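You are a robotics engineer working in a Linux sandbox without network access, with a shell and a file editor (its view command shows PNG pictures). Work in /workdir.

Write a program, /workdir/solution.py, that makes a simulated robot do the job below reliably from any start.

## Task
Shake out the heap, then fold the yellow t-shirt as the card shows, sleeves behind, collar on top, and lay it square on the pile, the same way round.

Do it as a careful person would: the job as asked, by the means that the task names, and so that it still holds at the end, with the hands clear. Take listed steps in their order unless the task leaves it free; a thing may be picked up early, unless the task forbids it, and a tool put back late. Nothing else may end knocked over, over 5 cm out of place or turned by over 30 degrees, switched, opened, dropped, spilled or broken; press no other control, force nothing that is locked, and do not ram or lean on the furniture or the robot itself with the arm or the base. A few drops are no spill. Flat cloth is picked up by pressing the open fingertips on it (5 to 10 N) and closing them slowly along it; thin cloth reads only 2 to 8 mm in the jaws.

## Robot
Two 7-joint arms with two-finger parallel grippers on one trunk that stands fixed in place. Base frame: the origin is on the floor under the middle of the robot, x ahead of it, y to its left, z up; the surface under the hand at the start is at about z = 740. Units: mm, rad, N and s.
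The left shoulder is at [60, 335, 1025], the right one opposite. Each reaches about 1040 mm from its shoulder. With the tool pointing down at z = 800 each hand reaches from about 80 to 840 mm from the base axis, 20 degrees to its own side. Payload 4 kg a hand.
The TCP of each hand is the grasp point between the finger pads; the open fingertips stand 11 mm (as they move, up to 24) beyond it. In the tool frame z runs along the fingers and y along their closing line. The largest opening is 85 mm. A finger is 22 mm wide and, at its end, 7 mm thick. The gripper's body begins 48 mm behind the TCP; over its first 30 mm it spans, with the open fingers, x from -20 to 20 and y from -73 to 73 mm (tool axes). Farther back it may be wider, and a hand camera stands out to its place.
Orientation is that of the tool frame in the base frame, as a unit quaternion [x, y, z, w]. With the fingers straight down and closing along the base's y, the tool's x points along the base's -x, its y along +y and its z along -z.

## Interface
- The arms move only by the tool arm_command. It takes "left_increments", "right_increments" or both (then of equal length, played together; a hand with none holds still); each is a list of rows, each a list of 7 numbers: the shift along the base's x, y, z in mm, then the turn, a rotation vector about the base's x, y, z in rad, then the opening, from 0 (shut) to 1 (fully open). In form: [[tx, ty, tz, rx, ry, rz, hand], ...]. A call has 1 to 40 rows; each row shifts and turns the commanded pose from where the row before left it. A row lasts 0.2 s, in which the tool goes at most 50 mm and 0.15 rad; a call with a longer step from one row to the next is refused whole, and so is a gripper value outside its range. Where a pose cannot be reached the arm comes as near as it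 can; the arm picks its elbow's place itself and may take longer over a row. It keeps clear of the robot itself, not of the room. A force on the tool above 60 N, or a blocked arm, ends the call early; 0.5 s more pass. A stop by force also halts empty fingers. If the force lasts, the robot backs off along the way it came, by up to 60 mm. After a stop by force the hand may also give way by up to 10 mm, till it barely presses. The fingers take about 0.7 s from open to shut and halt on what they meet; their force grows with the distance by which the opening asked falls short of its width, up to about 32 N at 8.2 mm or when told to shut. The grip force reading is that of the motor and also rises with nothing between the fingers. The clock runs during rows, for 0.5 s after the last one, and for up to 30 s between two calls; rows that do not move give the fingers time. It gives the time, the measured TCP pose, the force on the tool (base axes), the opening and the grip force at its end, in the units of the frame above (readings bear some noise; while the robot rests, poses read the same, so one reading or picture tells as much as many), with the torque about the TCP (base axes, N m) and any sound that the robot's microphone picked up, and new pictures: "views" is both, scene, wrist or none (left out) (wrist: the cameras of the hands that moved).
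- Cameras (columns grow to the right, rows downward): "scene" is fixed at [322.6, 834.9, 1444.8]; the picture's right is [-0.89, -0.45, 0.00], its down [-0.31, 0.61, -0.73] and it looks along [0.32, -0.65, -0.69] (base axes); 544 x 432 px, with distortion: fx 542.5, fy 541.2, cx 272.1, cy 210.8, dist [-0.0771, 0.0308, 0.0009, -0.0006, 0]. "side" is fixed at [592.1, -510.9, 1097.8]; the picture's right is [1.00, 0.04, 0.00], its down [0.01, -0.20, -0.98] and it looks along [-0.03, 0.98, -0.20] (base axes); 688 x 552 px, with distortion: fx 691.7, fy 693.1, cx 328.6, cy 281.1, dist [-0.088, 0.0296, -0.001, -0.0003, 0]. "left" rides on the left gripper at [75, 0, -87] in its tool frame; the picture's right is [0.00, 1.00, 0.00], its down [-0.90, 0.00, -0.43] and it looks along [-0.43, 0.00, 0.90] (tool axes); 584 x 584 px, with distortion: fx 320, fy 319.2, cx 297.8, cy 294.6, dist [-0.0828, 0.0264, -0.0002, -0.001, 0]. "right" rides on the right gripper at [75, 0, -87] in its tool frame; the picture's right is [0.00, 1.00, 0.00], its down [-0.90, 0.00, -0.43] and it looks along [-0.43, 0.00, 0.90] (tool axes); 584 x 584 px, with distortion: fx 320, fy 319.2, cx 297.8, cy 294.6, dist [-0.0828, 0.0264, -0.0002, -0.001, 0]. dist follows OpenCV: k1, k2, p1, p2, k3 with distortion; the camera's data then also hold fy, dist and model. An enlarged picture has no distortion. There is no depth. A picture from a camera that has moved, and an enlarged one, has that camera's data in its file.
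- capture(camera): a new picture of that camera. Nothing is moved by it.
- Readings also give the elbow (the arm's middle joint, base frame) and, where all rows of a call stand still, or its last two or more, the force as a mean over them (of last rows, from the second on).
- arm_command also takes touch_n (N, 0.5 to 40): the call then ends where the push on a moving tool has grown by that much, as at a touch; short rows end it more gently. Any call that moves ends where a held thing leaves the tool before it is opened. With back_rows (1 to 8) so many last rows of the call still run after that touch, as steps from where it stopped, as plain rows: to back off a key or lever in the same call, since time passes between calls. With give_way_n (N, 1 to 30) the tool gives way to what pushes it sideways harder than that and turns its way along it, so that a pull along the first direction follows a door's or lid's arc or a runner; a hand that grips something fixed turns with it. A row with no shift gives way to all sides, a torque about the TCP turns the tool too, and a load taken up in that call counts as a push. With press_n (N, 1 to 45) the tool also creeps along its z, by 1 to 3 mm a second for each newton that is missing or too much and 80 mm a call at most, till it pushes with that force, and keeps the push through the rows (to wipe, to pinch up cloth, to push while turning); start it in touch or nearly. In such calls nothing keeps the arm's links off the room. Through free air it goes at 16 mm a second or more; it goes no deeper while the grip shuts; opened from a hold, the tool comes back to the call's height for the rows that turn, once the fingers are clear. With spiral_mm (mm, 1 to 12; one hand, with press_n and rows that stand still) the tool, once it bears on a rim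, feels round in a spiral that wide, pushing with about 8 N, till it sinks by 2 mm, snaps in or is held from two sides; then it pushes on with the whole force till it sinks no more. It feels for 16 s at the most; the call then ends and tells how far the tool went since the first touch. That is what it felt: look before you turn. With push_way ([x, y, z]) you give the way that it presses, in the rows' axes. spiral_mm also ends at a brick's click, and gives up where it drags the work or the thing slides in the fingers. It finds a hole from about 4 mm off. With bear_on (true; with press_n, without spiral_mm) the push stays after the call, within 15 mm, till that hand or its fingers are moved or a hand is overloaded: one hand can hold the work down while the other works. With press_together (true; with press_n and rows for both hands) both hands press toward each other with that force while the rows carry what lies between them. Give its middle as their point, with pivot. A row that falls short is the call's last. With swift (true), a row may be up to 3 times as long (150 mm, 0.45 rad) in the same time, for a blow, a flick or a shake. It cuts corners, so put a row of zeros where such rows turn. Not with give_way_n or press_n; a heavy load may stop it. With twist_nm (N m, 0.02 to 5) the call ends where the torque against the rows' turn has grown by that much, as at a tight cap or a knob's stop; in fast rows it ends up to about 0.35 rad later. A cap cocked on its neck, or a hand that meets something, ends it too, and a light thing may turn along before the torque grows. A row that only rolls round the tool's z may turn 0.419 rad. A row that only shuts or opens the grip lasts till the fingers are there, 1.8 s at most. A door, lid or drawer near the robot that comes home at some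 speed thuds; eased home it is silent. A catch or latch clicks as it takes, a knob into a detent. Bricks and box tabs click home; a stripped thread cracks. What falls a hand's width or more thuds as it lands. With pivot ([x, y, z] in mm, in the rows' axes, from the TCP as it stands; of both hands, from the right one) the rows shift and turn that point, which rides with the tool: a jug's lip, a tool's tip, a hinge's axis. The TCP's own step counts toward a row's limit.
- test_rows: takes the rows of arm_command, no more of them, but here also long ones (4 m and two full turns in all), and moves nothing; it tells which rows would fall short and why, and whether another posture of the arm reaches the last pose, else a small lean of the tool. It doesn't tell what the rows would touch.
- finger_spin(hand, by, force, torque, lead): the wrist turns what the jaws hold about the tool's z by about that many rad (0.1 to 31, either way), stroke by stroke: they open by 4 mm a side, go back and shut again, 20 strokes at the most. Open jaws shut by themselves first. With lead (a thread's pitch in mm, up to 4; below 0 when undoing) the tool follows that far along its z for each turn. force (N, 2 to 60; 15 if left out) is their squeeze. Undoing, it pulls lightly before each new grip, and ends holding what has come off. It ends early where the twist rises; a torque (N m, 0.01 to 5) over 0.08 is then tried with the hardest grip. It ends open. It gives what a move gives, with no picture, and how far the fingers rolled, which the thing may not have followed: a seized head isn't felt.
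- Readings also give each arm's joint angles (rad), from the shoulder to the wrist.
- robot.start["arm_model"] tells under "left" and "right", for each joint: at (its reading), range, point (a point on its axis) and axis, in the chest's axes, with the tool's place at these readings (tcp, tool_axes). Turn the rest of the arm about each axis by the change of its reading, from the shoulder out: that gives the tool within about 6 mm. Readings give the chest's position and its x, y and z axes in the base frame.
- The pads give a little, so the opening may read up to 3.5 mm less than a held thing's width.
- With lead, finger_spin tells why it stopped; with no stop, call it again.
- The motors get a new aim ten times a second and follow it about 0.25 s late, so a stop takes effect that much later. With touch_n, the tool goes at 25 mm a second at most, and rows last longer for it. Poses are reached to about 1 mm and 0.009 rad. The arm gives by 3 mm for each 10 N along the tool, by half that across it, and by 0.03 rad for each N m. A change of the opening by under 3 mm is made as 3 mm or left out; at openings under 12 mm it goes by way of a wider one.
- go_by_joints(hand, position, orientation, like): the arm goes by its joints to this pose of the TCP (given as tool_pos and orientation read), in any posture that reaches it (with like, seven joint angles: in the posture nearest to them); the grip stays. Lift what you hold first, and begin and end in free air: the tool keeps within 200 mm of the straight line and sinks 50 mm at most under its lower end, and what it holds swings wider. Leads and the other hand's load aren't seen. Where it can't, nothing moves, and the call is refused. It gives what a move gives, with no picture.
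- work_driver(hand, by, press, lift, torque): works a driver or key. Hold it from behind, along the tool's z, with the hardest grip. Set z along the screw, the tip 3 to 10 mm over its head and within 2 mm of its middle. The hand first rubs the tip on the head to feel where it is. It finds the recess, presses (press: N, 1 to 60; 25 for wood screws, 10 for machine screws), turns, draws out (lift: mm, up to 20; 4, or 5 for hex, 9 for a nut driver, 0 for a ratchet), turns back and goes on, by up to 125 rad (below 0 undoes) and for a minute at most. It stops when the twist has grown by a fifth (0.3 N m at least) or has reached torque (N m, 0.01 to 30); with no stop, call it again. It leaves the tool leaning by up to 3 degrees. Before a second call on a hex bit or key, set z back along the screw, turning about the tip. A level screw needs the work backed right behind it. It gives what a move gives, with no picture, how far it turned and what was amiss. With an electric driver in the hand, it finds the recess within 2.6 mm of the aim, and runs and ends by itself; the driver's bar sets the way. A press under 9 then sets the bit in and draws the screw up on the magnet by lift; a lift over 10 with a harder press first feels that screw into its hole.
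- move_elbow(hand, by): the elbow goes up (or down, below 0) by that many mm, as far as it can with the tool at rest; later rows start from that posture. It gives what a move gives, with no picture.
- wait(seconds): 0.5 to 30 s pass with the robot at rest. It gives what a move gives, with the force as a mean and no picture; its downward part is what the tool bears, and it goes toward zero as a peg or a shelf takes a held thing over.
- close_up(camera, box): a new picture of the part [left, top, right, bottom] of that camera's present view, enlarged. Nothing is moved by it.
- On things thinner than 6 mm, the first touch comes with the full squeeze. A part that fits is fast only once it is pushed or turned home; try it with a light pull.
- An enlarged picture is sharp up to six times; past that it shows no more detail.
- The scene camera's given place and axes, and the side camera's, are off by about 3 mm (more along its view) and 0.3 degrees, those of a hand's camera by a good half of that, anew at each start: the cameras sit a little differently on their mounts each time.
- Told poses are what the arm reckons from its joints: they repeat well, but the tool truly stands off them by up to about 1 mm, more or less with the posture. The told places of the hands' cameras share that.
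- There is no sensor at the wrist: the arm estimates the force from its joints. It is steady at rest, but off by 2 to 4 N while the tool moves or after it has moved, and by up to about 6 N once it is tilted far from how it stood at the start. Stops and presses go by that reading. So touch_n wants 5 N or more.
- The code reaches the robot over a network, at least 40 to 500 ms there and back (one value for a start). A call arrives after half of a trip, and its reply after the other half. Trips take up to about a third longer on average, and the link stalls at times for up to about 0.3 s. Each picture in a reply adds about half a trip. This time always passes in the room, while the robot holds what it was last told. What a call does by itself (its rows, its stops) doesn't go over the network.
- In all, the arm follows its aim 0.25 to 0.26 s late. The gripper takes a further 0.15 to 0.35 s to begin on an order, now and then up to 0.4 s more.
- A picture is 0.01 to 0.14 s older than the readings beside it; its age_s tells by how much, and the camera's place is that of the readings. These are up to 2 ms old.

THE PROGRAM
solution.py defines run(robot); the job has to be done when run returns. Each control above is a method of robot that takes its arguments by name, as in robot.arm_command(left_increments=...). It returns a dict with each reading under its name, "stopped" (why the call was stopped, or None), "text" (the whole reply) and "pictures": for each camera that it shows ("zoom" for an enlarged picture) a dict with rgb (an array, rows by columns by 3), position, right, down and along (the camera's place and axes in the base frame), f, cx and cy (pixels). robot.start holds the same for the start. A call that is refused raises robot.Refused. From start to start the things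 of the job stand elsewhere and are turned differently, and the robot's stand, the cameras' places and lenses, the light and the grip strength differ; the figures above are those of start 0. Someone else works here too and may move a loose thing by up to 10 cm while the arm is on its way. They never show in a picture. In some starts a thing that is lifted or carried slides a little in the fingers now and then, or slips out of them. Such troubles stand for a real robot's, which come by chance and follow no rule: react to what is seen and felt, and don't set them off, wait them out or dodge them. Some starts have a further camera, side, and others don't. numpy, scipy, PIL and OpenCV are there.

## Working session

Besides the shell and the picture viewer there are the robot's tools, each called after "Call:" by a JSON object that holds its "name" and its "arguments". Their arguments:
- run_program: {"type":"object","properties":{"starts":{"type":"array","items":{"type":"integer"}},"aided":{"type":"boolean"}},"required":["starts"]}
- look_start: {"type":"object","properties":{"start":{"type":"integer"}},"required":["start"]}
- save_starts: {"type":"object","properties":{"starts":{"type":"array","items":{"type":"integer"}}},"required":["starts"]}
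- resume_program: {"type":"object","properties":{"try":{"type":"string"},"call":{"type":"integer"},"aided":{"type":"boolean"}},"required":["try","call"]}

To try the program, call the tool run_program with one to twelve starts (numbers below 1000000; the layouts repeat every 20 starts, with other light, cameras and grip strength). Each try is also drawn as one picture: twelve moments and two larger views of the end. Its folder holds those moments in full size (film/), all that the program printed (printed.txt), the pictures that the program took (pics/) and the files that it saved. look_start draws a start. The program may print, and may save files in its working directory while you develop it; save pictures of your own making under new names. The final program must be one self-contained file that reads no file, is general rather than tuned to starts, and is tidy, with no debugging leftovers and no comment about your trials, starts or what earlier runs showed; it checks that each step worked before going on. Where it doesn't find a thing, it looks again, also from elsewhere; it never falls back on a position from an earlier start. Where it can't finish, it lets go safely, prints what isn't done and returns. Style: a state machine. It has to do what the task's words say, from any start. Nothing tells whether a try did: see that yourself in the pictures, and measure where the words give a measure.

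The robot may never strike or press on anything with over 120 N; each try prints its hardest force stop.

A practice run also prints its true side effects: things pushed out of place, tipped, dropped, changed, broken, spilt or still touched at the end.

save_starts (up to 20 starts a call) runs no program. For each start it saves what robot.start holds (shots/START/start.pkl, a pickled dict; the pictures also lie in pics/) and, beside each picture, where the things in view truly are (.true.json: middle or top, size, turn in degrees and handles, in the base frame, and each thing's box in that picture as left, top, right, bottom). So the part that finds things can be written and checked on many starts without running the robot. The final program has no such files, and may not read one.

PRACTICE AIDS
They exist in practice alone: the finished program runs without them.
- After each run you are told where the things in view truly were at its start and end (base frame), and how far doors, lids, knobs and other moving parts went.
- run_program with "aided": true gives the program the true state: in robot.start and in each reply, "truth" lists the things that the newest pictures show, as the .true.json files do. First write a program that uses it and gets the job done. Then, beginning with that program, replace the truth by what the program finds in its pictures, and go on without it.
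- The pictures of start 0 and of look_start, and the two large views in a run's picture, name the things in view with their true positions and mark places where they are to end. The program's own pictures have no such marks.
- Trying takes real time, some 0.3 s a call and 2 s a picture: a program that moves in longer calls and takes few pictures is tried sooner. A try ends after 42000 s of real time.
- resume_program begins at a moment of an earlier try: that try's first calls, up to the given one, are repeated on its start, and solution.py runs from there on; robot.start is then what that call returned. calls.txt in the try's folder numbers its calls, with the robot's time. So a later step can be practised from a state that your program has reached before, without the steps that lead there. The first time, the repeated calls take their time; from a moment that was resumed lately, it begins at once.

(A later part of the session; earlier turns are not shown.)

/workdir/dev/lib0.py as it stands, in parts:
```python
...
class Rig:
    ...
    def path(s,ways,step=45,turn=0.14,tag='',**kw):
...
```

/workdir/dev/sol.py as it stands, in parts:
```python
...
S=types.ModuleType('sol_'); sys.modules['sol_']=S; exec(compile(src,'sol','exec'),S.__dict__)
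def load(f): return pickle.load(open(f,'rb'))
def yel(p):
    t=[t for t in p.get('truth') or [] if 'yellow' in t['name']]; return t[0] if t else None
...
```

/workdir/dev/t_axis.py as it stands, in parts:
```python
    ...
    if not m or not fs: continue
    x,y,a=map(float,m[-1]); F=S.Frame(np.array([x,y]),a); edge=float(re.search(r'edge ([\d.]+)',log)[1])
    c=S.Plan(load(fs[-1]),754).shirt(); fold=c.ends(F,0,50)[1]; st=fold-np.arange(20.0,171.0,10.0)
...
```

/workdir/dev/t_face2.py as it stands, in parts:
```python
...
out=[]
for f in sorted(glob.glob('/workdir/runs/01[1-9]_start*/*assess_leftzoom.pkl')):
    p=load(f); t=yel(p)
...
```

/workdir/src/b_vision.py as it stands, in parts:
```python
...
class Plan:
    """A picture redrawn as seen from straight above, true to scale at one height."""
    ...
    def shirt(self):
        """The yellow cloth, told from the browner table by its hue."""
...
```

```bash
cd /workdir; sed -n 300,600p src/d_job.py
```

```text
            else:
                self.face_up = cloth.neckline(Frame(hem.origin, hem.angle + 180)) > 0.52
        if self.face_up or short or not self.lies_flat(hem):
            return State.SPREAD if self.spreads < 4 else State.SHAKE
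        self.top = self.find_top(hem)
        self.side, self.corners_done = -1, set()
        return State.FOLD_SLEEVE

    def heap_grips(self, inset):
        """Pinch poses at the two corners within reach that lie widest apart; misses lead on to others."""
        for pair in self.cloth.corner_pairs(self.edge + 15)[self.arms.misses // 2:]:
            right, left = sorted(pair, key=lambda corner: norm(corner - SHOULDERS["right"][:2]))
            line = heading(left - right)
            points = (left - unit(line) * inset, right + unit(line) * inset)
            with contextlib.suppress(Trouble):
                return {hand: pinch_pose(hand, point, self.level_at(point), line)
                        for hand, point in zip(HANDS, points)}
        raise GiveUp("the heap shows no corners to take it by")

    def shake(self):
        arms = self.arms
        self.face_known, self.spreads = False, 0
        opening, inset = self.grip(self.TIP_GRIP)
        targets = self.heap_grips(inset)
        arms.pinch(targets, opening, clearance=135)
        yaws = np.array([90, np.clip(targets["right"][3], -90, 100)])
        front, high = Frame(np.array([520.0, 380.0]), 0), 1185
        spacing = np.clip(norm(targets["left"][:2] - targets["right"][:2]) - 10, 290, 390)
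        arms.move(Way(arms.offset(HANDS, up=50), step=25), Way(both(front, 0, high, spacing, yaws)))
        slack = arms.tension()
        while spacing < self.SHAKE_SPACING and arms.tension() - slack < 4.0:
            spacing = min(spacing + 50, self.SHAKE_SPACING)
            arms.move(Way(both(front, 0, high, spacing, yaws)))
        if arms.tension() - slack >= 4.0:
            spacing -= 25
        self.shake_between(both(front, 0, high, spacing, yaws))
        line = self.sideways_line()
        leans = (unit(0) * 20, unit(75) * 36)
        narrowing = (790, 910, 1080), (min(320, spacing - 20), spacing - 20, spacing)
        arms.move(Way(both(Frame(line.at(-300), -45), 0, high, spacing, yaws - [45, 0], ((0, 0), leans[1]))),
                  *(Way(both(line, -y, z, np.interp(z, *narrowing), yaws - [85, 0], leans))
                    for y, z in self.SHAKE_PATH))
        arms.let_go(HANDS, 60)
        return State.ASSESS

    def spread(self):
        arms, hem = self.arms, self.hem
        self.face_known = False
        self.spreads += 1
        place = self.flat_place()
        # Which hand takes which corner decides the face that comes to lie on top.
        crossed = self.face_up
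        line = hem.angle + (-90 if crossed else 90)
        direct = abs(wrap(line - 90)) < 115
        if not direct:
            crossed, line = not crossed, line + 180
        line = 90 + wrap(line - 90)
        opening, inset = self.grip(self.CROSS_GRIP if crossed else self.HEM_GRIP)
        sides = np.array([-1, 1] if crossed else [1, -1])
        if crossed:
            # A pinch across the very corner turns over without leaving a band along the hem.
            outline = self.cloth.rounded(4)
            outward = [unit(hem.angle + side * 45) for side in sides]
            points = [outline[np.argmax(outline @ way)] - way * inset for way in outward]
            askew = sides * 45
            yaws = line - 180 * (line + askew > 165)
            held, sweep = (inset + opening / 2) * 0.7 + 30, 30
            spacing = min(SHIRT_WIDTH - 1.41 * (inset + opening / 4), norm(points[0] - points[1]) + 10)
        else:
            yaws = np.full(2, line if line < 135 else line - 180)
            points = self.cloth.grip_points(hem, inset, np.ptp(self.cloth.sides(hem, [-25])) - 44)
            askew = np.array([0, 40 if line > 135 else 0])
            held, sweep = inset + opening / 2, 0
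            spacing = norm(points[0] - points[1])
            spacing += np.clip(SHIRT_WIDTH - 48 - spacing, -4, 12)
        targets = {hand: pinch_pose(hand, point, TABLE, yaw)
                   for hand, point, yaw in zip(HANDS, points, yaws + askew)}
        arms.pinch(targets, opening)
        yaws = yaws + 90 - line
        start_yaws = np.array([targets[hand][3] for hand in HANDS])
        front = Frame(np.array([480.0, 370.0]), 0)
        halfway = Frame((np.mean(points, 0) + [520, 370]) / 2, 0.4 * (line - 90))
        arms.move(Way(arms.offset(HANDS, up=40), step=20),
                  Way(both(halfway, 0, 930, spacing, 0.4 * start_yaws + 0.6 * yaws, ((0, 0), unit(60) * 20))),
                  Way(both(front, 0, 1220, spacing, yaws)))
        self.shake_between(both(front, 0, 1220, spacing, yaws))
        if not direct:
            line = self.sideways_line(230)
            arms.move(*(Way(both(line, along, z, spacing, yaws - 90))
                        for along, z in ((-200, 1210), (-260, 1120), (-230, 950), (0, TABLE + 25))))
            arms.let_go(HANDS, opening)
            self.face_up, self.face_known = self.face_up != crossed, True
            return State.ASSESS
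        behind = Frame(place.at((self.edge - 55 - place.origin[0]) / place.ahead[0]), 0)
        yaws_there, leans = yaws + place.angle, (place.ahead * 20, (0, 0))
        end = Way(both(place, -held, TABLE + 12, spacing, yaws_there, leans), step=25)
        arms.carry(Way(both(behind, 0, 1200, spacing, yaws)), Way(both(behind, 0, 1050, spacing, yaws)),
                   Way(both(place, -held - 60, 800, spacing, yaws_there, leans), step=110), end, swift=True)
        arms.let_go(HANDS, opening, place.ahead * sweep)
        return State.ASSESS

    def reach(self, side, stations):
        """How far out that side of the shirt lies, at these distances below its top."""
        return side * self.cloth.sides(self.top, stations)[:, max(side, 0)]

    def strip_width(self):
        return float(np.median(self.reach(-1, UPPER_HALF) + self.reach(1, UPPER_HALF)))

    def hem_corner(self, side):
        """The outermost point of that side near the hem, and how far out it lies."""
        outline = self.cloth.rounded(6)
        outline = outline[self.top.local(outline)[0] > 280]
        if not len(outline):
            raise Trouble("the shirt no longer lies at full length")
        corner = outline[np.argmax(outline @ (self.top.left * side + 0.2 * self.top.ahead))]
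        return corner, side * self.top.local(corner)[1]

    def next_fold(self):
        """Look, and tell what is still to be folded in."""
        self.look()
        for self.side in SIDES:
            if self.reach(self.side, UPPER_HALF[:5]).max() > FOLDED_WIDTH / 2 + 40:
                return State.FOLD_SLEEVE
        self.top.origin = self.cloth.middle_line(self.top, UPPER_HALF).at(140) - 140 * self.top.ahead
        width = self.strip_width()
        if abs(width - FOLDED_WIDTH) > 50:
            raise Trouble("the sides didn't fold in to the card's width")
        for self.side in SIDES:
            if self.hem_corner(self.side)[1] - width / 2 > (40 if self.side in self.corners_done else 5):
                return State.FOLD_CORNER
        self.top = self.cloth.middle_line(self.top, UPPER_HALF)
        return State.FOLD_HEM

    def carry_edge(self, ways, opening, sweep=(0.0, 0.0)):
        """Carry what the left hand holds and let go; the next look tells if it slipped out early."""
        with contextlib.suppress(Slipped):
            self.arms.move(*ways)
        self.arms.let_go(["left"], opening, sweep)
        return self.next_fold()

    def fold_sleeve(self):
        """Carry the sleeve across; the side follows it most of the way to the hem."""
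        top, side = self.top, self.side
        out = top.left * side
        opening, inset = self.grip(self.SLEEVE_GRIP)
        board = Box(self.pile.origin, self.pile.angle, 250, 250)
        outline = self.cloth.rounded(10)
        outline = outline[(top.local(outline)[0] < 200) & (outline[:, 0] > self.edge + 25)]
        point = outline[np.argmax(outline @ out)] - out * inset
        while board.distance(point + out * opening / 2) < 18:
            point -= out * 3
        self.arms.pinch({"left": pinch_pose("left", point, TABLE, top.angle)}, opening)
        half = self.FIRST_HALF_WIDTH
        if side == SIDES[1]:
            # The second side makes up the width, as far as the collar stays in the middle.
            half = np.clip(self.STRIP_WIDTH - np.median(self.reach(-side, UPPER_HALF[:3])), 82, 96)
        radius = side * top.local(point)[1] - half - self.SIDE_GIVE
        across = -2 * radius * (out + top.ahead * self.SIDE_SLANT)
        share, rise = self.SIDE_APEX
        path = ((0.3 * share, 0.65 * rise * radius), (share, rise * radius), (1, self.SIDE_RELEASE))
        return self.carry_edge([Way({"left": pose(point + across * part, TABLE + z, top.angle)}, step=28)
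                                for part, z in path], opening)

    def fold_corner(self):
        top, side = self.top, self.side
        out = top.left * side
        opening, inset = self.grip(self.CORNER_GRIP)
        corner, reach = self.hem_corner(side)
        self.arms.pinch({"left": pinch_pose("left", corner - out * inset, TABLE, top.angle, 28)}, opening)
        self.corners_done.add(side)
        length = self.cloth.ends(top, 0, 40)[1]
        across = (self.strip_width() - min(reach + 20, SHIRT_WIDTH / 2) + inset + opening / 2 + 2
                  - self.CORNER_OVER[side])
        height, sweep = self.CORNER_RELEASE
        goal = pose(top.at(length - self.CORNER_SHORT, side * across), TABLE + height,
                    top.angle + side * self.CORNER_TURN, top.ahead * 22 + out * 35)
        return self.carry_edge(self.arc({"left": goal}, self.CORNER_APEX, 8), opening, -out * sweep)

    def fold_hem(self):
        arms, top = self.arms, self.top
        opening, inset = self.grip(self.STRIP_GRIP)
        points = self.cloth.grip_points(top, inset, self.STRIP_SPACING)
        targets = {hand: pinch_pose(hand, point, TABLE + 3, top.angle + 90, tilt)
                   for hand, point, tilt in zip(HANDS, points, self.PACKET_TILTS)}
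        arms.pinch(targets, opening)
        height, sweep = self.HEM_RELEASE
        hem = top.local(np.mean(points, 0))[0] + inset
        landing = hem - 2 * self.HEM_HALF + self.HEM_BEND + inset + opening / 2
        goals = {}
        for hand, side, tilt in zip(HANDS, (1, -1), self.PACKET_TILTS):
            place = top.at(landing + side * self.HEM_ASKEW / 2,
                           self.HEM_ASIDE + side * (self.STRIP_SPACING / 2 - 1))
            yaw = 2 * (top.angle + 90) - targets[hand][3]
            goals[hand] = within_reach(hand, pose(place, TABLE + height, yaw, unit(yaw) * tilt))
        try:
            arms.carry(*self.arc(goals, 145 - height / 2, 12))
        except Slipped as slipped:
            print(f"The hem slipped: {slipped}.")
            if top.local(arms.pose["left"][:2])[0] > landing + 120:
                back = {hand: shifted(target, top.ahead * -opening / 2, 15) for hand, target in targets.items()}
                arms.move(*self.arc(back, 0.3 * norm(back["left"][:2] - arms.pose["left"][:2]), 12))
                arms.let_go(HANDS, opening, top.ahead * 15)
                return self.next_fold()
            arms.move(Way(goals, step=25))
        arms.let_go(HANDS, opening, top.ahead * -sweep)
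        cloth = self.look(top.at(FOLDED_LENGTH)[1], TABLE + 14)
        fold, width = cloth.ends(top, 0, 50)[1], cloth.box(top.angle).width
        if abs(hem - self.HEM_HALF - fold) > 45 or width > FOLDED_WIDTH + 45:
            raise Trouble("the hem didn't come to lie at the collar")
        return State.TURN_OVER

    def lay_on_pile(self, toward_fold, level, grip, thickness=1.0):
        """Lift the packet by its fold and draw it onto the pile from the far side."""
        arms = self.arms
        opening, inset = grip
        fold = self.cloth.ends(toward_fold, 0, 50)[1]
        stations = fold - np.arange(20.0, 171.0, 10.0)
        on_table = sum(toward_fold.at(station)[0] > self.edge + 10 for station in stations)
        axis = self.cloth.middle_line(toward_fold, stations[:max(on_table, 6)])
        left, right = sorted(self.cloth.grip_points(axis, inset, self.PACKET_SPACING), key=lambda p: -p[1])
        start = Frame((left + right) / 2, wrap(axis.angle, 180))
        targets = {hand: pinch_pose(hand, point, level, start.angle + 90, tilt)
                   for hand, point, tilt in zip(HANDS, (left, right), self.PACKET_TILTS)}
        arms.pinch(targets, opening, thickness=thickness)
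        tilts = np.array([targets[hand][4:] @ start.left for hand in HANDS])
        skew = (left - right) @ axis.ahead
        held = inset + opening / 2
        hanging = FOLDED_LENGTH + 5 - held
        high = self.pile_top + hanging + 40

        def over(frame, along, z, collar, toe=1.0, lean=0.0):
            """The hands' poses with the collar lying behind (-1), below (0) or ahead of them (1)."""
            leans = [frame.left * tilt + frame.ahead * lean
                     for tilt in tilts + np.array([-1, 1]) * self.PACKET_TOE * toe]
            poses = both(frame, along, z, self.PACKET_SPACING, [frame.angle + 90] * 2, leans)
            # Each hand keeps its own distance from the collar, so that the shirt hangs plumb.
            turn = math.pi / 2 * collar
            return {hand: shifted(poses[hand], frame.ahead * -math.sin(turn) * side * skew / 2,
                                  math.cos(turn) * side * skew / 2) for hand, side in zip(HANDS, (1, -1))}

        pile = Frame(self.pile.at(0, self.PILE_ASIDE), self.pile.angle)
        collar = -round(axis.ahead @ start.ahead)
        arms.carry(Way(over(start, 8 * collar, level + 37, collar, 0), step=18),
                   Way(over(start, 50 * collar, level + 132, collar / 2, 0.5)),
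                   Way(over(start, 70 * collar, high, 0)), Way(over(pile, self.PILE_FAR, high, 0), step=35))
        # The ends dip behind the pile; its edge then draws both halves taut.
        opening, height, sweep, rise = self.PILE_RELEASE
        first, last = np.array([self.PILE_FAR, hanging - self.PILE_DIP]), np.array([held + self.PILE_NEAR, height])
        ways = []
        for part in np.linspace(0, 1, 9):
            along, z = first + (last - first) * part + [0, 0.63 * self.PILE_BOW * math.sin(math.pi * part)]
            ways.append(Way(over(pile, along, self.pile_top + z, part, 1 - part, self.PILE_LEAN * part), step=20))
        arms.carry(*ways)
        arms.let_go(HANDS, opening, pile.ahead * -sweep, rise)
        return State.INSPECT

    def turn_over(self):
        self.find_pile()
        return self.lay_on_pile(self.top, TABLE + 8, self.PACKET_GRIP, 1.0 if self.arms.misses else 4.0)

    def look_on_pile(self):
        self.look_again = self.look_on_pile
        self.arms.move(Way({"left": pose((600, 400), 1000, 45)}, opening=FULL_OPENING))
        self.cloth = Plan(self.view_pile(self.pile.origin), self.pile_top + 16).shirt()
        if self.cloth is None:
            raise Trouble("the shirt isn't on the pile")
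        return self.cloth

    def inspect(self):
        cloth, pile = self.look_on_pile(), self.pile
        box = cloth.box(pile.angle)
        size = max(abs(box.length - pile.length), abs(box.width - pile.width))
        shift = max(map(abs, pile.local(box.origin)))
        turn = abs(wrap(box.angle - pile.angle))
        if size > 1.6 * TOLERANCE:
            raise Trouble("the shirt has come unfolded on the pile")
        square = shift + turn < TOLERANCE
        if not square and not self.visits[State.LAY_AGAIN]:
            return State.LAY_AGAIN
        print(f"The shirt is {box.width:.0f} x {box.length:.0f} mm, {shift:.0f} mm and {turn:.0f} degrees off the pile.")
        for done, what in ((size < TOLERANCE, "it hasn't the size of the others"),
                           (square, "it doesn't lie square on the pile"),
                           (cloth.neckline(pile) > 0.4, "its collar doesn't show in the middle")):
            if not done:
                print(f"Not done: {what}.")
        return State.DONE

    def lay_again(self):
        return self.lay_on_pile(self.cloth.box(self.pile.angle + 180), self.pile_top + 10, self.PILE_GRIP)


def run(robot):
    Job(robot).run()
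```

```bash
cd /workdir; cat dev/exp_base.py dev/exp12.py dev/exp13.py; cat dev/t_seq.py; cat dev/sol.py; ls dev; ls runs | tail -40
```

```text
# ======== development layer (not part of the final program)
import time, pickle, sys, traceback
_T0=time.time(); _LOG=open('log.txt','w')
def say(*a): print(*a,file=_LOG,flush=True)
PILES= {0: (511.0, -29.0, -2.0), 1: (505.0, -7.0, 11.0), 2: (613.0, -4.0, 10.0), 3: (615.0, -6.0, -17.0), 4: (536.0, -6.0, -7.0), 5: (559.0, -3.0, 3.0), 6: (596.0, -9.0, 17.0), 7: (606.0, -1.0, 24.0), 8: (575.0, -2.0, -9.0), 9: (626.0, -36.0, 3.0), 10: (632.0, -5.0, 14.0), 11: (600.0, -15.0, 16.0), 12: (507.0, -3.0, 5.0), 13: (526.0, -3.0, 15.0), 14: (575.0, -8.0, -20.0), 15: (593.0, -19.0, 15.0), 16: (594.0, -1.0, -8.0), 17: (609.0, -15.0, 2.0), 18: (607.0, -14.0, 7.0), 19: (552.0, -5.0, -7.0)}
def which(p): return min(PILES,key=lambda k:norm(np.subtract(PILES[k],(*p.origin,p.angle))*[1,1,2]))
def _where():
    f=sys._getframe(2); names=[]
    while f:
        n=f.f_code.co_name
        if n not in('send','move','run','attempt','carry_edge','carry','next_fold','<genexpr>','<listcomp>','<module>','picture','run_exp') and 'self' in f.f_locals and type(f.f_locals['self']).__name__ in('Job','Arms','Exp') and n not in names: names.append(n)
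        f=f.f_back
    return '.'.join(names[::-1])
class Spy:
    def __init__(s,r): s.r=r; s.start=r.start; s.Refused=r.Refused; s.n=0; s.calls=0; s.last=r.start; s.job=None
    def __getattr__(s,n): return getattr(s.r,n)
    def arm_command(s,**kw):
        l=s.last=s.r.arm_command(**kw); s.calls+=1
        def tip(h):
            z=Rotation.from_quat(l[h+'_orientation']).apply(UP); return np.round(np.array(l[h+'_tool_pos'])+22*z).astype(int).tolist()
        say(f"[{_where()}] #{s.calls} t={l['time_s']:.0f} real={time.time()-_T0:.0f}",*[f"{h[0]}:{tip(h)} F{np.round(l[h+'_wrist_force']).astype(int).tolist()} w{l[h+'_grip_width']:.1f} g{l[h+'_grip_force']:.0f} J{np.round(l[h+'_joint angles'],1).tolist()}".replace(', ',',') for h in HANDS if h+'_increments' in kw])
        if s.job is not None and 'press_n' not in kw:
            for h in HANDS:
                if h+'_increments' in kw and len(kw[h+'_increments'])<40:
                    P=s.job.arms.pose[h]; e=norm(np.array(tip(h))-P[:3]); a=(Rotation.from_quat(l[h+'_orientation'])*rotation_of(P).inv()).magnitude()
                    if e>11 or a>.06: say('     ! off',h,round(e),round(a,2),np.round(P).astype(int).tolist(),l[h+'_joint angles'])
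        for ln in l['text'].split('\n'):
            if ln and not ln.startswith(('time_s','left_','right_','chest','left joints','right joints')): say('     >',ln[:300])
        return l
    def go_by_joints(s,**kw):
        say('     go_by_joints',kw['hand'],s.last[kw['hand']+'_joint angles']); l=s.last=s.r.go_by_joints(**kw); s.calls+=1; say('       ->',l[kw['hand']+'_joint angles'],l[kw['hand']+'_tool_pos'],l['stopped']); return l
    def wait(s,seconds): s.calls+=1; say('     wait'); return s.r.wait(seconds=seconds)
    def keep(s,r,key,name):
        s.n+=1; s.calls+=1; nm=f'{s.n:02d}_{name}'
        with open(nm+'.pkl','wb') as f: pickle.dump({**r['pictures'][key],'truth':r.get('truth')},f)
        for t in r.get('truth') or []:
            if 'yellow' in t['name'] and key=='zoom' and 'survey' not in name: say('     truth',nm,{k:(np.round(v).astype(int).tolist() if isinstance(v,list) else v) for k,v in t.items() if k in('top_z','own_corners','neck','lies_open','corners')})
        return r
    def capture(s,camera): return s.keep(s.r.capture(camera=camera),camera,_where().split('.')[0]+'_'+camera)
    def close_up(s,camera,box): return s.keep(s.r.close_up(camera=camera,box=box),'zoom',_where().split('.')[0]+'_'+camera+'zoom')
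def rr(f): return None if f is None else (np.round(f.origin).astype(int).tolist(),round(float(f.angle),1))+((round(f.length),round(f.width)) if isinstance(f,Box) else ())


VAR={}
class Exp(Job):
    MAX_VISITS={State.SHAKE:3,State.SPREAD:4,State.FOLD_SLEEVE:5,State.FOLD_CORNER:5,State.TURN_OVER:3}
    def __init__(self,robot):
        Job.__init__(self,robot); A=self.arms; p0=A.pinch
        def pinch(t,o,**kw):
            say('     targets',{h:np.round(v).astype(int).tolist() for h,v in t.items()}); return p0(t,o,**kw)
        A.pinch=pinch
    def snap(self,*cams):
        for c in cams:
            try: self.robot.capture(camera=c)
            except self.robot.Refused: pass
    def edges(self): return self.cloth.sides(self.top,np.arange(20.,421,40)).round().astype(int).T.tolist()
    def survey(self):
        s=Job.survey(self); k=which(self.pile); v=VAR.get(k,{}); say('     layout',k,v)
        for a,b in v.items(): setattr(self,a,b)
        say('     pile',rr(self.pile),round(self.pile_top,1),'edge',self.edge,'place',rr(self.flat_place())); return s
    def assess(self):
        s=Job.assess(self); say('     assess',s.name,'hem',rr(self.hem),'face_up',self.face_up,'top',rr(self.top))
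        return s
    def fold_sleeve(self):
        say('     sleeve',self.side,self.edges()); return Job.fold_sleeve(self)
    def fold_corner(self):
        say('     corner',self.side,'top',rr(self.top),self.edges()); return Job.fold_corner(self)
    def fold_hem(self):
        say('     strip top',rr(self.top),self.edges())
        s=Job.fold_hem(self); say('     packet',rr(self.cloth.box(self.top.angle))); return s
    def inspect(self):
        say('     pile',rr(self.pile),round(self.pile_top,1))
        s=Job.inspect(self); b=self.cloth.box(self.pile.angle)
        say('     final',rr(b),np.round(self.pile.local(b.origin)),round(wrap(b.angle-self.pile.angle),1))
        self.view_pile(self.pile.origin+[0,-90]); self.snap('side','scene')
        return s
_nk=Cloth.neckline
def _neckline(self,frame):
    v=_nk(self,frame); say('     neckline',round(v,2),round(frame.angle)); return v
Cloth.neckline=_neckline
def run(robot):
    j=Exp(Spy(robot)); j.robot.job=j
    try: j.run()
    except Exception: say(traceback.format_exc()); print('CRASH',traceback.format_exc()[-60:])


# layout: [(where, nth call there, share of rows, hand)], and whether to stop once the shirt lies flat again
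SL={0:([('shake.shake_between',1,.3,'right')],1),1:([('shake.shake_between',1,.3,'left')],1),
 2:([('spread.shake_between',1,.3,'right')],1),3:([('spread.shake_between',1,.3,'left')],1),
 5:([('spread.shake_between',1,.3,'right')],1),6:([('spread.shake_between',1,.3,'left')],1),
 7:([('spread',1,.4,'right')],1),9:([('spread',2,.6,'left')],1),
 8:([('fold_hem',1,.4,'right')],0),10:([('fold_hem',1,.75,'right')],0),
 11:([('turn_over.lay_on_pile',1,.5,'right')],1),
 12:([('fold_sleeve',1,.4,'left'),('fold_corner',1,.45,'left'),('turn_over.lay_on_pile',2,.3,'left')],1)}
VAR={k:dict(SLIPS=v[0],STOP=v[1]) for k,v in SL.items()}
class Slippy(Spy):
    seen={}
    def arm_command(s,**kw):
        w=_where(); n=s.seen[w]=s.seen.get(w,0)+1
        hit=[x for x in s.job.SLIPS if x[:2]==(w,n)]
        if not hit: return Spy.arm_command(s,**kw)
        _,_,share,hand=hit[0]; s.job.SLIPS.remove(hit[0]); key=hand+'_increments'; m=max(int(len(kw[key])*share),1)
        Spy.arm_command(s,**{k:(v[:m] if k.endswith('increments') else v) for k,v in kw.items()})
        z=[0.]*6; Spy.arm_command(s,**{key:[z+[.45]]*2})
        r=dict(Spy.arm_command(s,**{key:[[0,0,8.,0,0,0,.45],z+[0.],z+[0.]]})); say('     FORCED',hit)
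        r['stopped']=f'forced ({hand} hand): the held thing left the tool'; r['text']=r['stopped']; return r
class Exp(Job):
    SLIPS=[];STOP=0
    MAX_VISITS={State.SHAKE:5,State.SPREAD:6,State.FOLD_SLEEVE:7,State.FOLD_CORNER:7,State.TURN_OVER:3}
    def __init__(self,robot):
        Job.__init__(self,robot); A=self.arms; p0=A.pinch
        def pinch(t,o,**kw):
            say('     targets',{h:np.round(v).astype(int).tolist() for h,v in t.items()}); return p0(t,o,**kw)
        A.pinch=pinch
    def snap(self,*cams):
        for c in cams:
            try: self.robot.capture(camera=c)
            except self.robot.Refused: pass
    def edges(self): return self.cloth.sides(self.top,np.arange(20.,421,40)).round().astype(int).T.tolist()
    def survey(self):
        s=Job.survey(self); k=which(self.pile); v=VAR.get(k,{}); say('     layout',k,v)
        for a,b in v.items(): setattr(self,a,b)
        say('     pile',rr(self.pile),round(self.pile_top,1),'edge',self.edge,'place',rr(self.flat_place())); return s
    def assess(self):
        s=Job.assess(self); say('     assess',s.name,'hem',rr(self.hem),'face_up',self.face_up,'top',rr(self.top),'area',self.cloth.area)
        if s is State.FOLD_SLEEVE and self.STOP and not self.SLIPS: print('flat again'); return State.DONE
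        if time.time()-_T0>9500: print('out of time'); return State.DONE
        return s
    def fold_sleeve(self):
        say('     sleeve',self.side,self.edges()); return Job.fold_sleeve(self)
    def fold_corner(self):
        say('     corner',self.side,'top',rr(self.top),self.edges()); return Job.fold_corner(self)
    def fold_hem(self):
        say('     strip top',rr(self.top),self.edges())
        s=Job.fold_hem(self); say('     packet',rr(self.cloth.box(self.top.angle))); return s
    def inspect(self):
        say('     pile',rr(self.pile),round(self.pile_top,1))
        s=Job.inspect(self); b=self.cloth.box(self.pile.angle)
        say('     final',rr(b),np.round(self.pile.local(b.origin)),round(wrap(b.angle-self.pile.angle),1))
        self.view_pile(self.pile.origin+[0,-90]); self.snap('side','scene')
        return s
_nk=Cloth.neckline
def _neckline(self,frame):
    v=_nk(self,frame); say('     neckline',round(v,2),round(frame.angle)); return v
Cloth.neckline=_neckline
def run(robot):
    j=Exp(Slippy(robot)); j.robot.job=j
    try: j.run()
    except Exception: say(traceback.format_exc()); print('CRASH',traceback.format_exc()[-60:])
# python3 dev/t_seq.py RUN ks out [cols]: all assess views after the forced slip, with the next pinch targets and true corners
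import sys; sys.path.insert(0,'/workdir/dev')
from sol import *
import ov
run,ks,out=sys.argv[1:4]; cols=int(sys.argv[4]) if len(sys.argv)>4 else 6; ims=[]; s=.46; box=(280,850,100,750)
for k in ks.split(','):
    d=f'/workdir/runs/{run}_start{k}'; log=open(d+'/log.txt').read(); log=log[max(log.rfind('FORCED'),0):]; parts=re.split(r'truth (\d+_assess_leftzoom) ',log)[1:]; row=[]; last=None
    for nm,txt in zip(parts[::2],parts[1::2]):
        p=load(f'{d}/{nm}.pkl'); t=yel(p); key=str(t['own_corners'])
        im=ov.ortho(p,*box,s,742)[...,::-1]; im=np.clip(im*(225/np.percentile(im[...,1:],97)),0,255).astype(np.uint8).copy()
        P=lambda q:(int((box[3]-q[1])*s),int((box[1]-q[0])*s))
        for j,q in enumerate(t['own_corners']): cv2.circle(im,P(q),3,(0,0,255) if j<2 else (255,0,0),-1)
        cv2.circle(im,P(t['neck']),3,(0,160,0),-1)
        m=re.search(r'assess (\w+) hem (None|\(.*?\)) face_up (\w+)',txt); g=re.search(r'targets (.*)',txt)
        if g:
            for h,v in eval(g[1]).items(): cv2.putText(im,h[0].upper(),np.add(P(v),(-5,5)),0,.5,(255,255,255),2)
        cv2.putText(im,f'{k} {m[1][:6] if m else ""} {m[3][0] if m else ""} {t["lies_open"]}',(4,14),0,.5,(0,0,0),2)
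        c=np.array(t['own_corners'])
        if last is not None and abs(c-last).max()<12: row.pop()
        last=c; row.append(im)
    row=row[:cols]; ims+=row+[row[0]*0]*(cols-len(row))
ov.grid(ims,cols,out)
import sys,types,pickle,glob,re,numpy as np,cv2
src=''.join(open(f'/workdir/src/{n}.py').read() for n in('a_head','b_vision','c_arms','d_job'))
S=types.ModuleType('sol_'); sys.modules['sol_']=S; exec(compile(src,'sol','exec'),S.__dict__)
def load(f): return pickle.load(open(f,'rb'))
def yel(p):
    t=[t for t in p.get('truth') or [] if 'yellow' in t['name']]; return t[0] if t else None
def files(run,k,pat): return sorted(glob.glob(f'/workdir/runs/{run}_start{k}/*{pat}.pkl'))
build.sh
cam.py
dry3.py
exp10.py
exp11.py
exp12.py
exp13.py
exp5.py
exp6.py
exp7.py
exp8.py
exp9.py
exp_base.py
exp_t.py
fake.py
fake2.py
lg.py
lib0.py
lib1.py
lib2.py
mk_layouts.py
mont.py
ov.py
p1.py
p2.py
p3.py
raw.py
sheet.py
sol.py
st.py
t_axis.py
t_band.py
t_edges.py
t_face.py
t_face2.py
t_fin.py
t_hang.py
t_hang2.py
t_len.py
t_pack.py
t_place.py
t_place2.py
t_place3.py
t_seg.py
t_seq.py
t_side.py
t_skew.py
t_strip.py
t_track.py
t_vis.py
v.py
w.py
014_start91
014_start92
014_start98
014_start99
015_start100
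015_start102
015_start103
015_start104
015_start106
015_start107
015_start110
015_start113
015_start114
015_start115
015_start116
015_start117
016_start120
016_start121
016_start122
016_start123
016_start124
016_start125
016_start126
016_start127
016_start128
016_start129
016_start130
016_start131
017_start0
017_start1
017_start10
017_start11
017_start12
017_start2
017_start3
017_start5
017_start6
017_start7
017_start8
017_start9
```

```bash
cd /workdir; for d in runs/01[3-7]_start*; do echo -n "$(basename $d): "; grep -oE "assess (SHAKE|SPREAD|FOLD_SLEEVE)|FORCED" $d/log.txt | sed 's/assess //; s/SHAKE/K/; s/SPREAD/P/; s/FOLD_SLEEVE/F/; s/FORCED/!/' | tr '\n' ' '; echo; done | column -c 200
```

```text
bash: column: command not found
```

```bash
cd /workdir; python3 dev/t_seq.py 017 0,1,2,3,5 out/a.png 7; cat dev/fake2.py | head -80
```

```text
# dry run with a scripted flat-fold shirt and synthetic pictures
import sys,os,pickle,json,copy,math,numpy as np,cv2
sys.path.insert(0,'/workdir/dev')
from fake import *
CARD={0:((769,564),(846,149)),1:((835,615),(705,215)),2:((862,600),(862,180)),3:((815,620),(750,205)),4:((742,530),(790,115)),5:((850,585),(785,175)),6:((797,565),(785,145)),7:((840,605),(730,220)),8:((860,600),(797,185)),9:((790,540),(800,120)),10:((805,595),(750,180)),11:((758,600),(800,190)),12:((813,545),(830,125)),13:((850,630),(722,225)),14:((795,650),(800,235)),15:((790,585),(775,170)),16:((825,520),(830,105)),17:((760,560),(820,145)),18:((745,540),(850,130)),19:((705,575),(800,160))}
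HALF=[(0,55),(17,90),(30,150),(92,245),(160,205),(178,160),(440,160)]
SHIRT=np.array(HALF+[(u,-v) for u,v in HALF[::-1]]+[(12,0)],float)
U=lambda a:np.array([math.cos(math.radians(a)),math.sin(math.radians(a))])
def clip(P,o,n):
    out=[]
    for a,b in zip(P,np.roll(P,-1,0)):
        da,db=(a-o)@n,(b-o)@n
        if da>=0: out.append(a)
        if da*db<0: out.append(a+(b-a)*da/(da-db))
    return np.array(out)
class Fake2(Fake):
    def __init__(s,k,verbose=False):
        Fake.__init__(s,k); s.k=k; s.st['stopped']=None; T=s.start['truth']
        b=[t for t in T if 'blue' in t['name']][0]; s.pile=(np.array(b['centre'][:2]),b['yaw']+90)
        y=[t for t in T if 'yellow' in t['name']][0]; c=np.array(y['own_corners'])[2:,:2]; e=(c[0]-c[1])/np.linalg.norm(c[0]-c[1]); n=np.array([-e[1],e[0]]); m=c.mean(0)
        s.polys=[np.array([c[0]+22*e+12*n,m+30*e+80*n,m-30*e+80*n,c[1]-22*e+12*n,c[1]-22*e-12*n,m-80*n,c[0]+22*e-12*n])]
        s.neck=None; s.z=742; s.held={}; s.phase=0; s.A=k in(0,2,3,4,7,8,12,14,15); s.face_up=not s.A; s.maxz=0
    def tip(s,h): return np.array(s.st[h+'_tool_pos'])+22*Rot.from_quat(s.st[h+'_orientation']).apply([0,0,1.])
    def place(s,hem,ang,cut=0):
        a,l=U(ang),U(ang+90); P=hem+np.outer(SHIRT[:,0]-440,a)+np.outer(SHIRT[:,1],l)
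        s.polys=[clip(P,hem-a*(440-cut),a)] if cut else [P]
        return a,l
    def arm_command(s,**kw):
        before={h:s.tip(h) for h in SH}
        if 'press_n' in kw:
            for h in SH:
                if h+'_increments' in kw: s.held[h]=s.tip(h)[:2]; s.w=85*kw[h+'_increments'][0][6]
        rel=[h for h in s.held if h+'_increments' in kw and 'press_n' not in kw and kw[h+'_increments'][0][6]>0]
        if rel:
            A=np.mean([s.held[h] for h in rel],0); B=np.mean([before[h][:2] for h in rel],0)
            if len(rel)==2: d=before['left'][:2]-before['right'][:2]; ang=math.degrees(math.atan2(d[1],d[0]))-90
            f=sys._getframe(); N=set()
            while f: N.add(f.f_code.co_name); f=f.f_back
            if 'pinch' in N: pass
            elif 'put_down' in N: s.polys=[B+np.array([(0,15),(70,-120),(60,-330),(10,-400),(-70,-300),(-50,-100)],float)]; s.neck=None; s.z=745
            elif len(rel)==1 and len(s.held)==2: del s.held[rel[0]]; st=Fake.arm_command(s,**kw); st['stopped']=None; return st
            elif len(rel)==1 and not N&{'fold_corner','fold_sleeve'}: pass
            elif 'shake' in N:
                a,l=s.place(B+U(ang)*235,ang,150); s.neck=(B+U(ang)*(235-130),ang) if s.A else None; s.z=742
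            elif 'spread' in N: s.place(B+U(ang)*34,ang); s.neck=None; s.hem=(B+U(ang)*34,ang); s.z=742
            elif 'fold_corner' in N:
                hem,ang=s.hem; a,l=U(ang),U(ang+90); g=np.sign((A-hem)@l); s.polys=[P for P in s.polys if abs((P.mean(0)-hem)@l-g*113)>20]
            elif 'fold_sleeve' in N:
                hem,ang=s.hem; a,l=U(ang),U(ang+90); g=np.sign((A-hem)@l); s.polys[0]=clip(s.polys[0],hem+l*g*88,-l*g); s.polys.append(np.array([hem+l*g*85-a*150,hem+l*g*85,hem+l*g*160-a*40]))
            elif 'fold_hem' in N:
                n=(B-A)/np.linalg.norm(B-A); o=(A+B)/2
                if 'fold_hem' in N: o=o+n*s.w/4
                s.polys=[clip(s.polys[0],o,n)]
            else:
                a,l=U(ang),U(ang+90); c=B-a*(37 if 'turn_over' in N else 17)+a*110+l*(12 if 'turn_over' in N else 0); s.polys=[np.array([c+a*i*110+l*j*90 for i,j in((1,1),(1,-1),(-1,-1),(-1,1))])]; s.z=812; s.neck=(c+a*125,ang)
            s.held={}
        st=Fake.arm_command(s,**kw); st['stopped']=None
        for h in SH:
            if st[h+'_grip_width']<=5 and h not in s.held: st[h+'_grip_width']=0.
        return st
    def go_by_joints(s,**kw): print('   go_by_joints',kw['hand']); return s.st
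    def cam(s,h):
        q=Rot.from_quat(s.st[h+'_orientation']); p=np.array(s.st[h+'_tool_pos'])
        return dict(position=p+q.apply([75,0,-87]),right=q.apply([0,1,0.]),down=q.apply([-.9027,0,-.4303]),along=q.apply([-.4303,0,.9027]),f=320.,cx=292.,cy=292.)
    def render(s,c):
        im=np.zeros((584,584,3),np.uint8); im[:]=(90,90,95)
        def px(P,z):
            d=np.column_stack([P,np.broadcast_to(z,len(P))])-c['position']; w=np.maximum(d@c['along'],30)
            return np.int32(np.stack([c['f']*(d@c['right'])/w+c['cx'],c['f']*(d@c['down'])/w+c['cy']],-1)*16)
        fill=lambda P,z,col:cv2.fillPoly(im,[px(np.array(P,float),z)],col,cv2.LINE_AA,4)
        def arc(o,ang,z,col): cv2.polylines(im,[px(np.array([o+60*U(ang+t) for t in range(100,261,5)]),z)],False,col,1,cv2.LINE_AA,4)
        fill([(347,-500),(347,1000),(950,1000),(950,-500)],740,(150,105,65))
        a,b=np.array(CARD[s.k],float); fill([a,b,b+[20,0],a+[20,0]],np.array([740,740,860,860]),(225,225,220))
        o,ang=s.pile; R=lambda L,W:[o+U(ang)*i*L/2+U(ang+90)*j*W/2 for i,j in((1,1),(1,-1),(-1,-1),(-1,1))]
        fill(R(240,240),754,(120,120,120)); fill(R(218,182),796,(60,90,170)); arc(o+U(ang)*120,ang,796,(35,55,110))
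        for P in s.polys: fill(P,s.z,(220,190,50))
        if s.neck: arc(*s.neck,s.z,(160,135,35))
        return {**c,'rgb':np.clip(im+np.random.randn(584,584,3)*2,0,255).astype(np.uint8)}
    def capture(s,camera):
        if camera not in SH: raise Refused('no')
```

```bash
cd /workdir; for d in runs/01[3-7]_start*; do echo -n "$(basename $d | sed 's/_start/:/')="; grep -oE "assess (SHAKE|SPREAD|FOLD_SLEEVE)|FORCED" $d/log.txt | sed 's/assess //; s/SHAKE/K/; s/SPREAD/P/; s/FOLD_SLEEVE/F/; s/FORCED/!/' | tr -d '\n'; echo -n "  "; done
```

```text
013:61=KPP  013:63=KP  013:64=KP  013:66=KPP  013:70=KPP  013:71=KPP  013:73=KPP  013:74=KP  013:75=KP  013:76=KPP  013:77=KPP  013:79=KPP  014:80=KPF  014:81=KPF  014:82=KPF  014:84=KPF  014:85=KPF  014:87=KPF  014:88=KPF  014:89=KPF  014:91=KPF  014:92=KPF  014:98=KPF  014:99=KPF  015:100=KPF  015:102=KPF  015:103=KPF  015:104=KPF  015:106=KPF  015:107=KPF  015:110=KPPPPP  015:113=KPF  015:114=KPF  015:115=KPF  015:116=KPF  015:117=KPPF  016:120=KPF  016:121=KPF  016:122=KPF  016:123=KPF  016:124=KPF  016:125=KPPF  016:126=KPF  016:127=KPF  016:128=KPF  016:129=KPF  016:130=KPF  016:131=KPF  017:0=K!KPPPPKKKK  017:1=K!KPPPPF  017:10=KPF!  017:11=KPF!KKKKK  017:12=KPF!!!KKKKK  017:2=KP!KPKPPPPK  017:3=KP!KPKKKK  017:5=KP!KF  017:6=KP!KKKKK  017:7=KP!PPPKKKPPP  017:8=KPF!  017:9=KP!PPPKPPP  
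```

View /workdir/out/a.png

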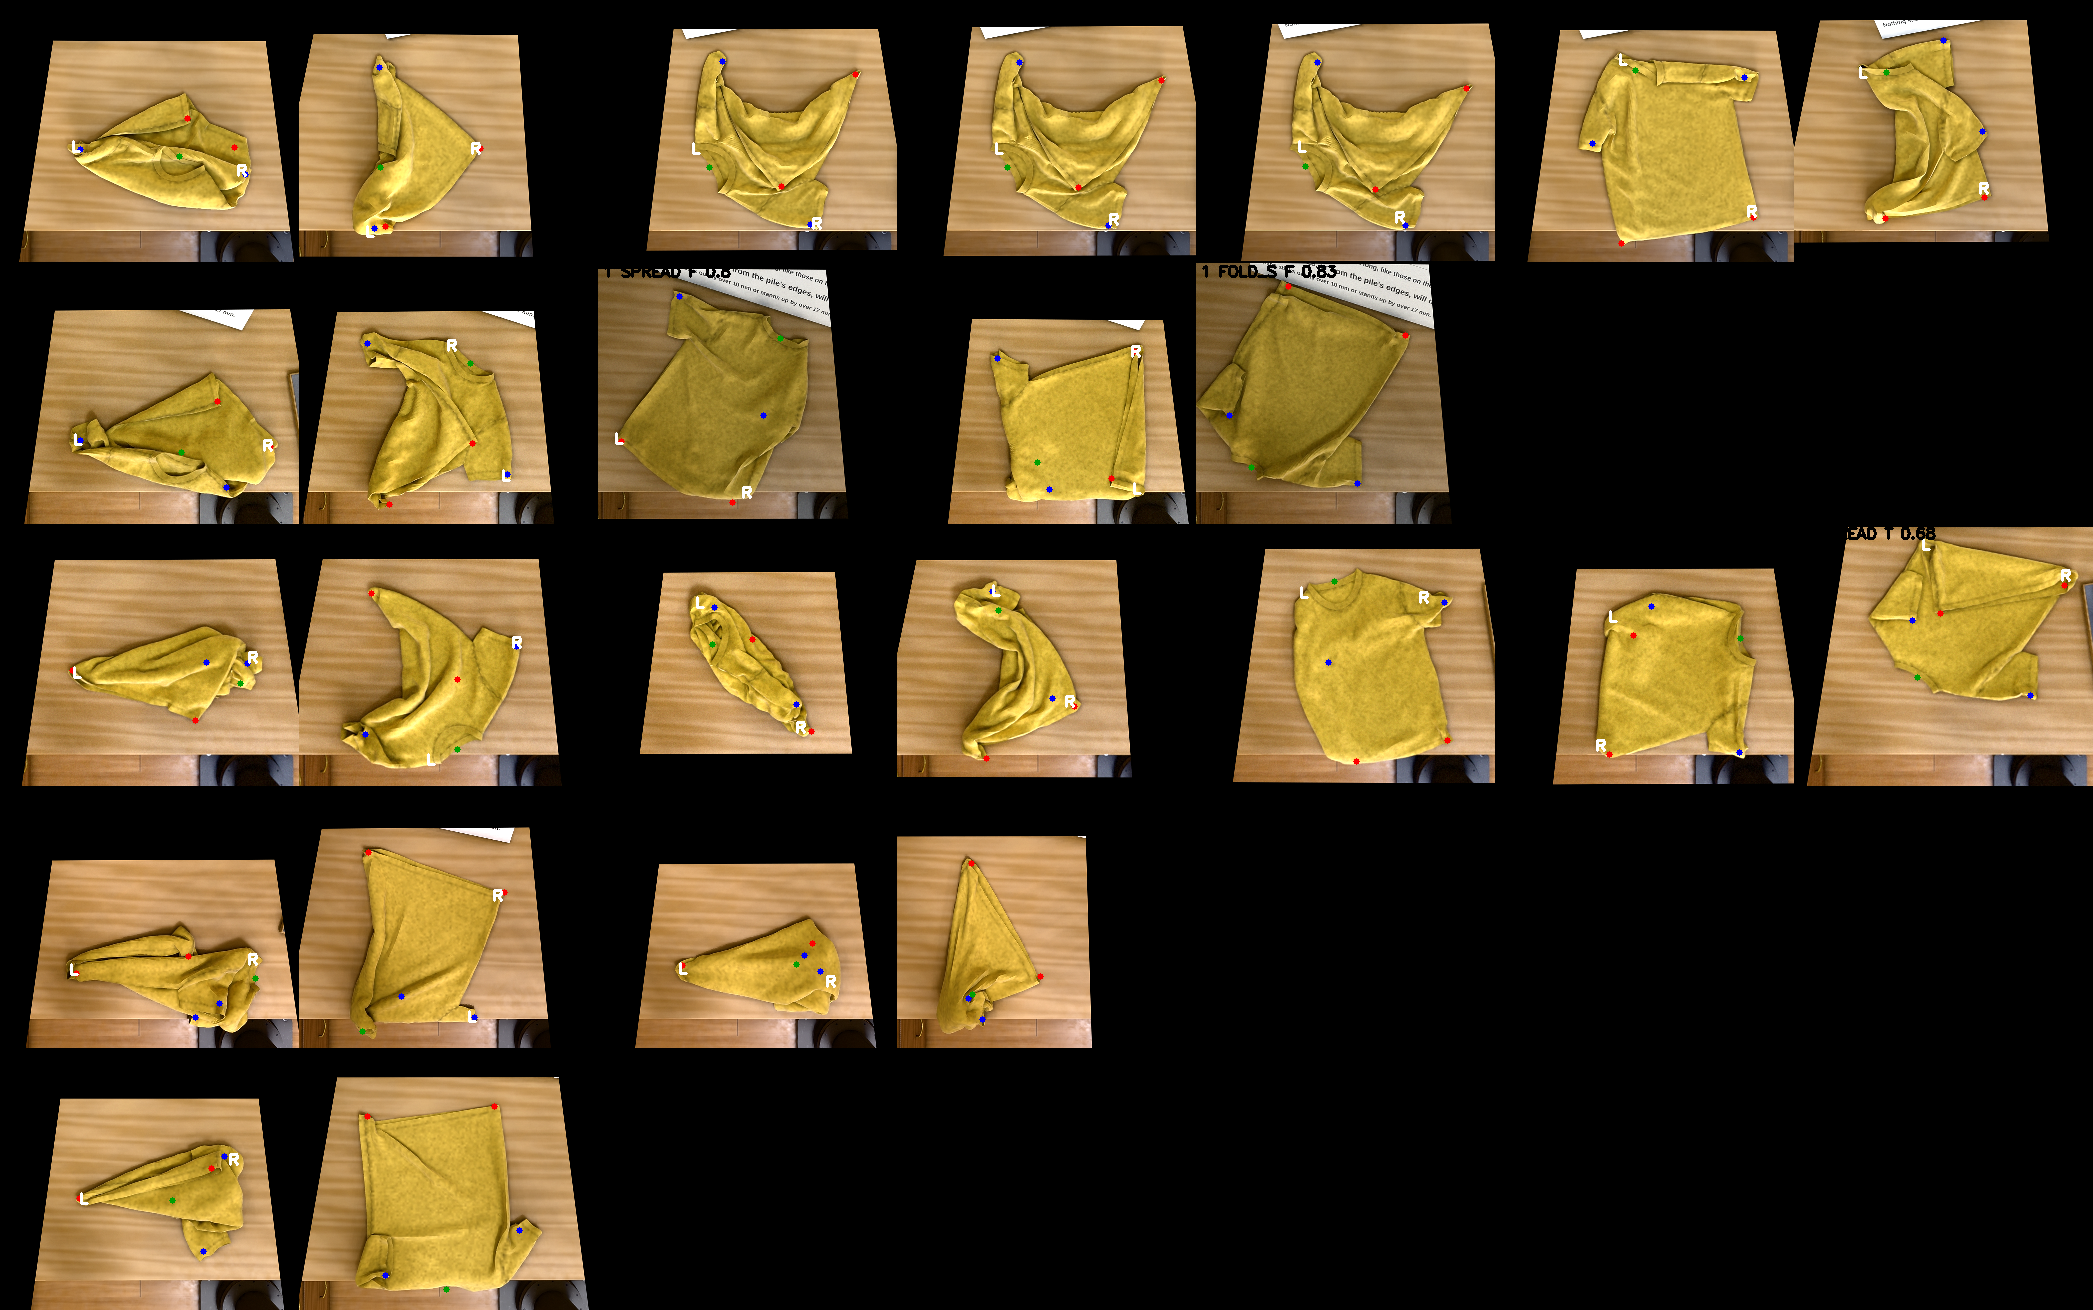

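```bash
cd /workdir; cat > dev/t_hemset.py <<'EOF'
# cache masks of all assess views, with truth where there is one
import sys; sys.path.insert(0,'/workdir/dev')
from sol import *
import os
out=[]
for d in sorted(glob.glob('/workdir/runs/01[3-9]_start*')+glob.glob('/workdir/runs/02*_start*')):
    if not os.path.exists(d+'/log.txt'): continue
    log=open(d+'/log.txt').read(); last=None
    m=re.search(r'edge ([\d.]+)',log); edge=float(m[1]) if m else 347
    fi=log.find('FORCED')
    for n,f in enumerate(sorted(glob.glob(d+'/*assess_leftzoom.pkl'),key=lambda f:int(os.path.basename(f).split('_')[0]))):
        p=load(f); t=yel(p); c=S.Plan(p,742).shirt()
        if c is None: continue
        if last is not None and (last^c.mask).sum()<2500: continue
        last=c.mask
        nm=os.path.basename(f)[:-4]
        rec=fi>=0 and log.find('truth '+nm)>fi
        out.append(dict(f=f,name=os.path.basename(d).replace('_start',':')+'/'+str(n),n=n,rec=rec,edge=edge,mask=np.packbits(c.mask),truth=t))
pickle.dump(out,open('/workdir/out/hemset.pkl','wb')); print(len(out),sum(o['rec'] for o in out),sum(o['truth'] is not None for o in out))
EOF
time python3 dev/t_hemset.py
```

```text
233 45 196
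real	0m50.591s
user	0m39.790s
sys	0m8.986s
```

```bash
cd /workdir; python3 dev/t_seq.py 017 6,7,9,11,12 out/a.png 7
```

```text
(no output)
```

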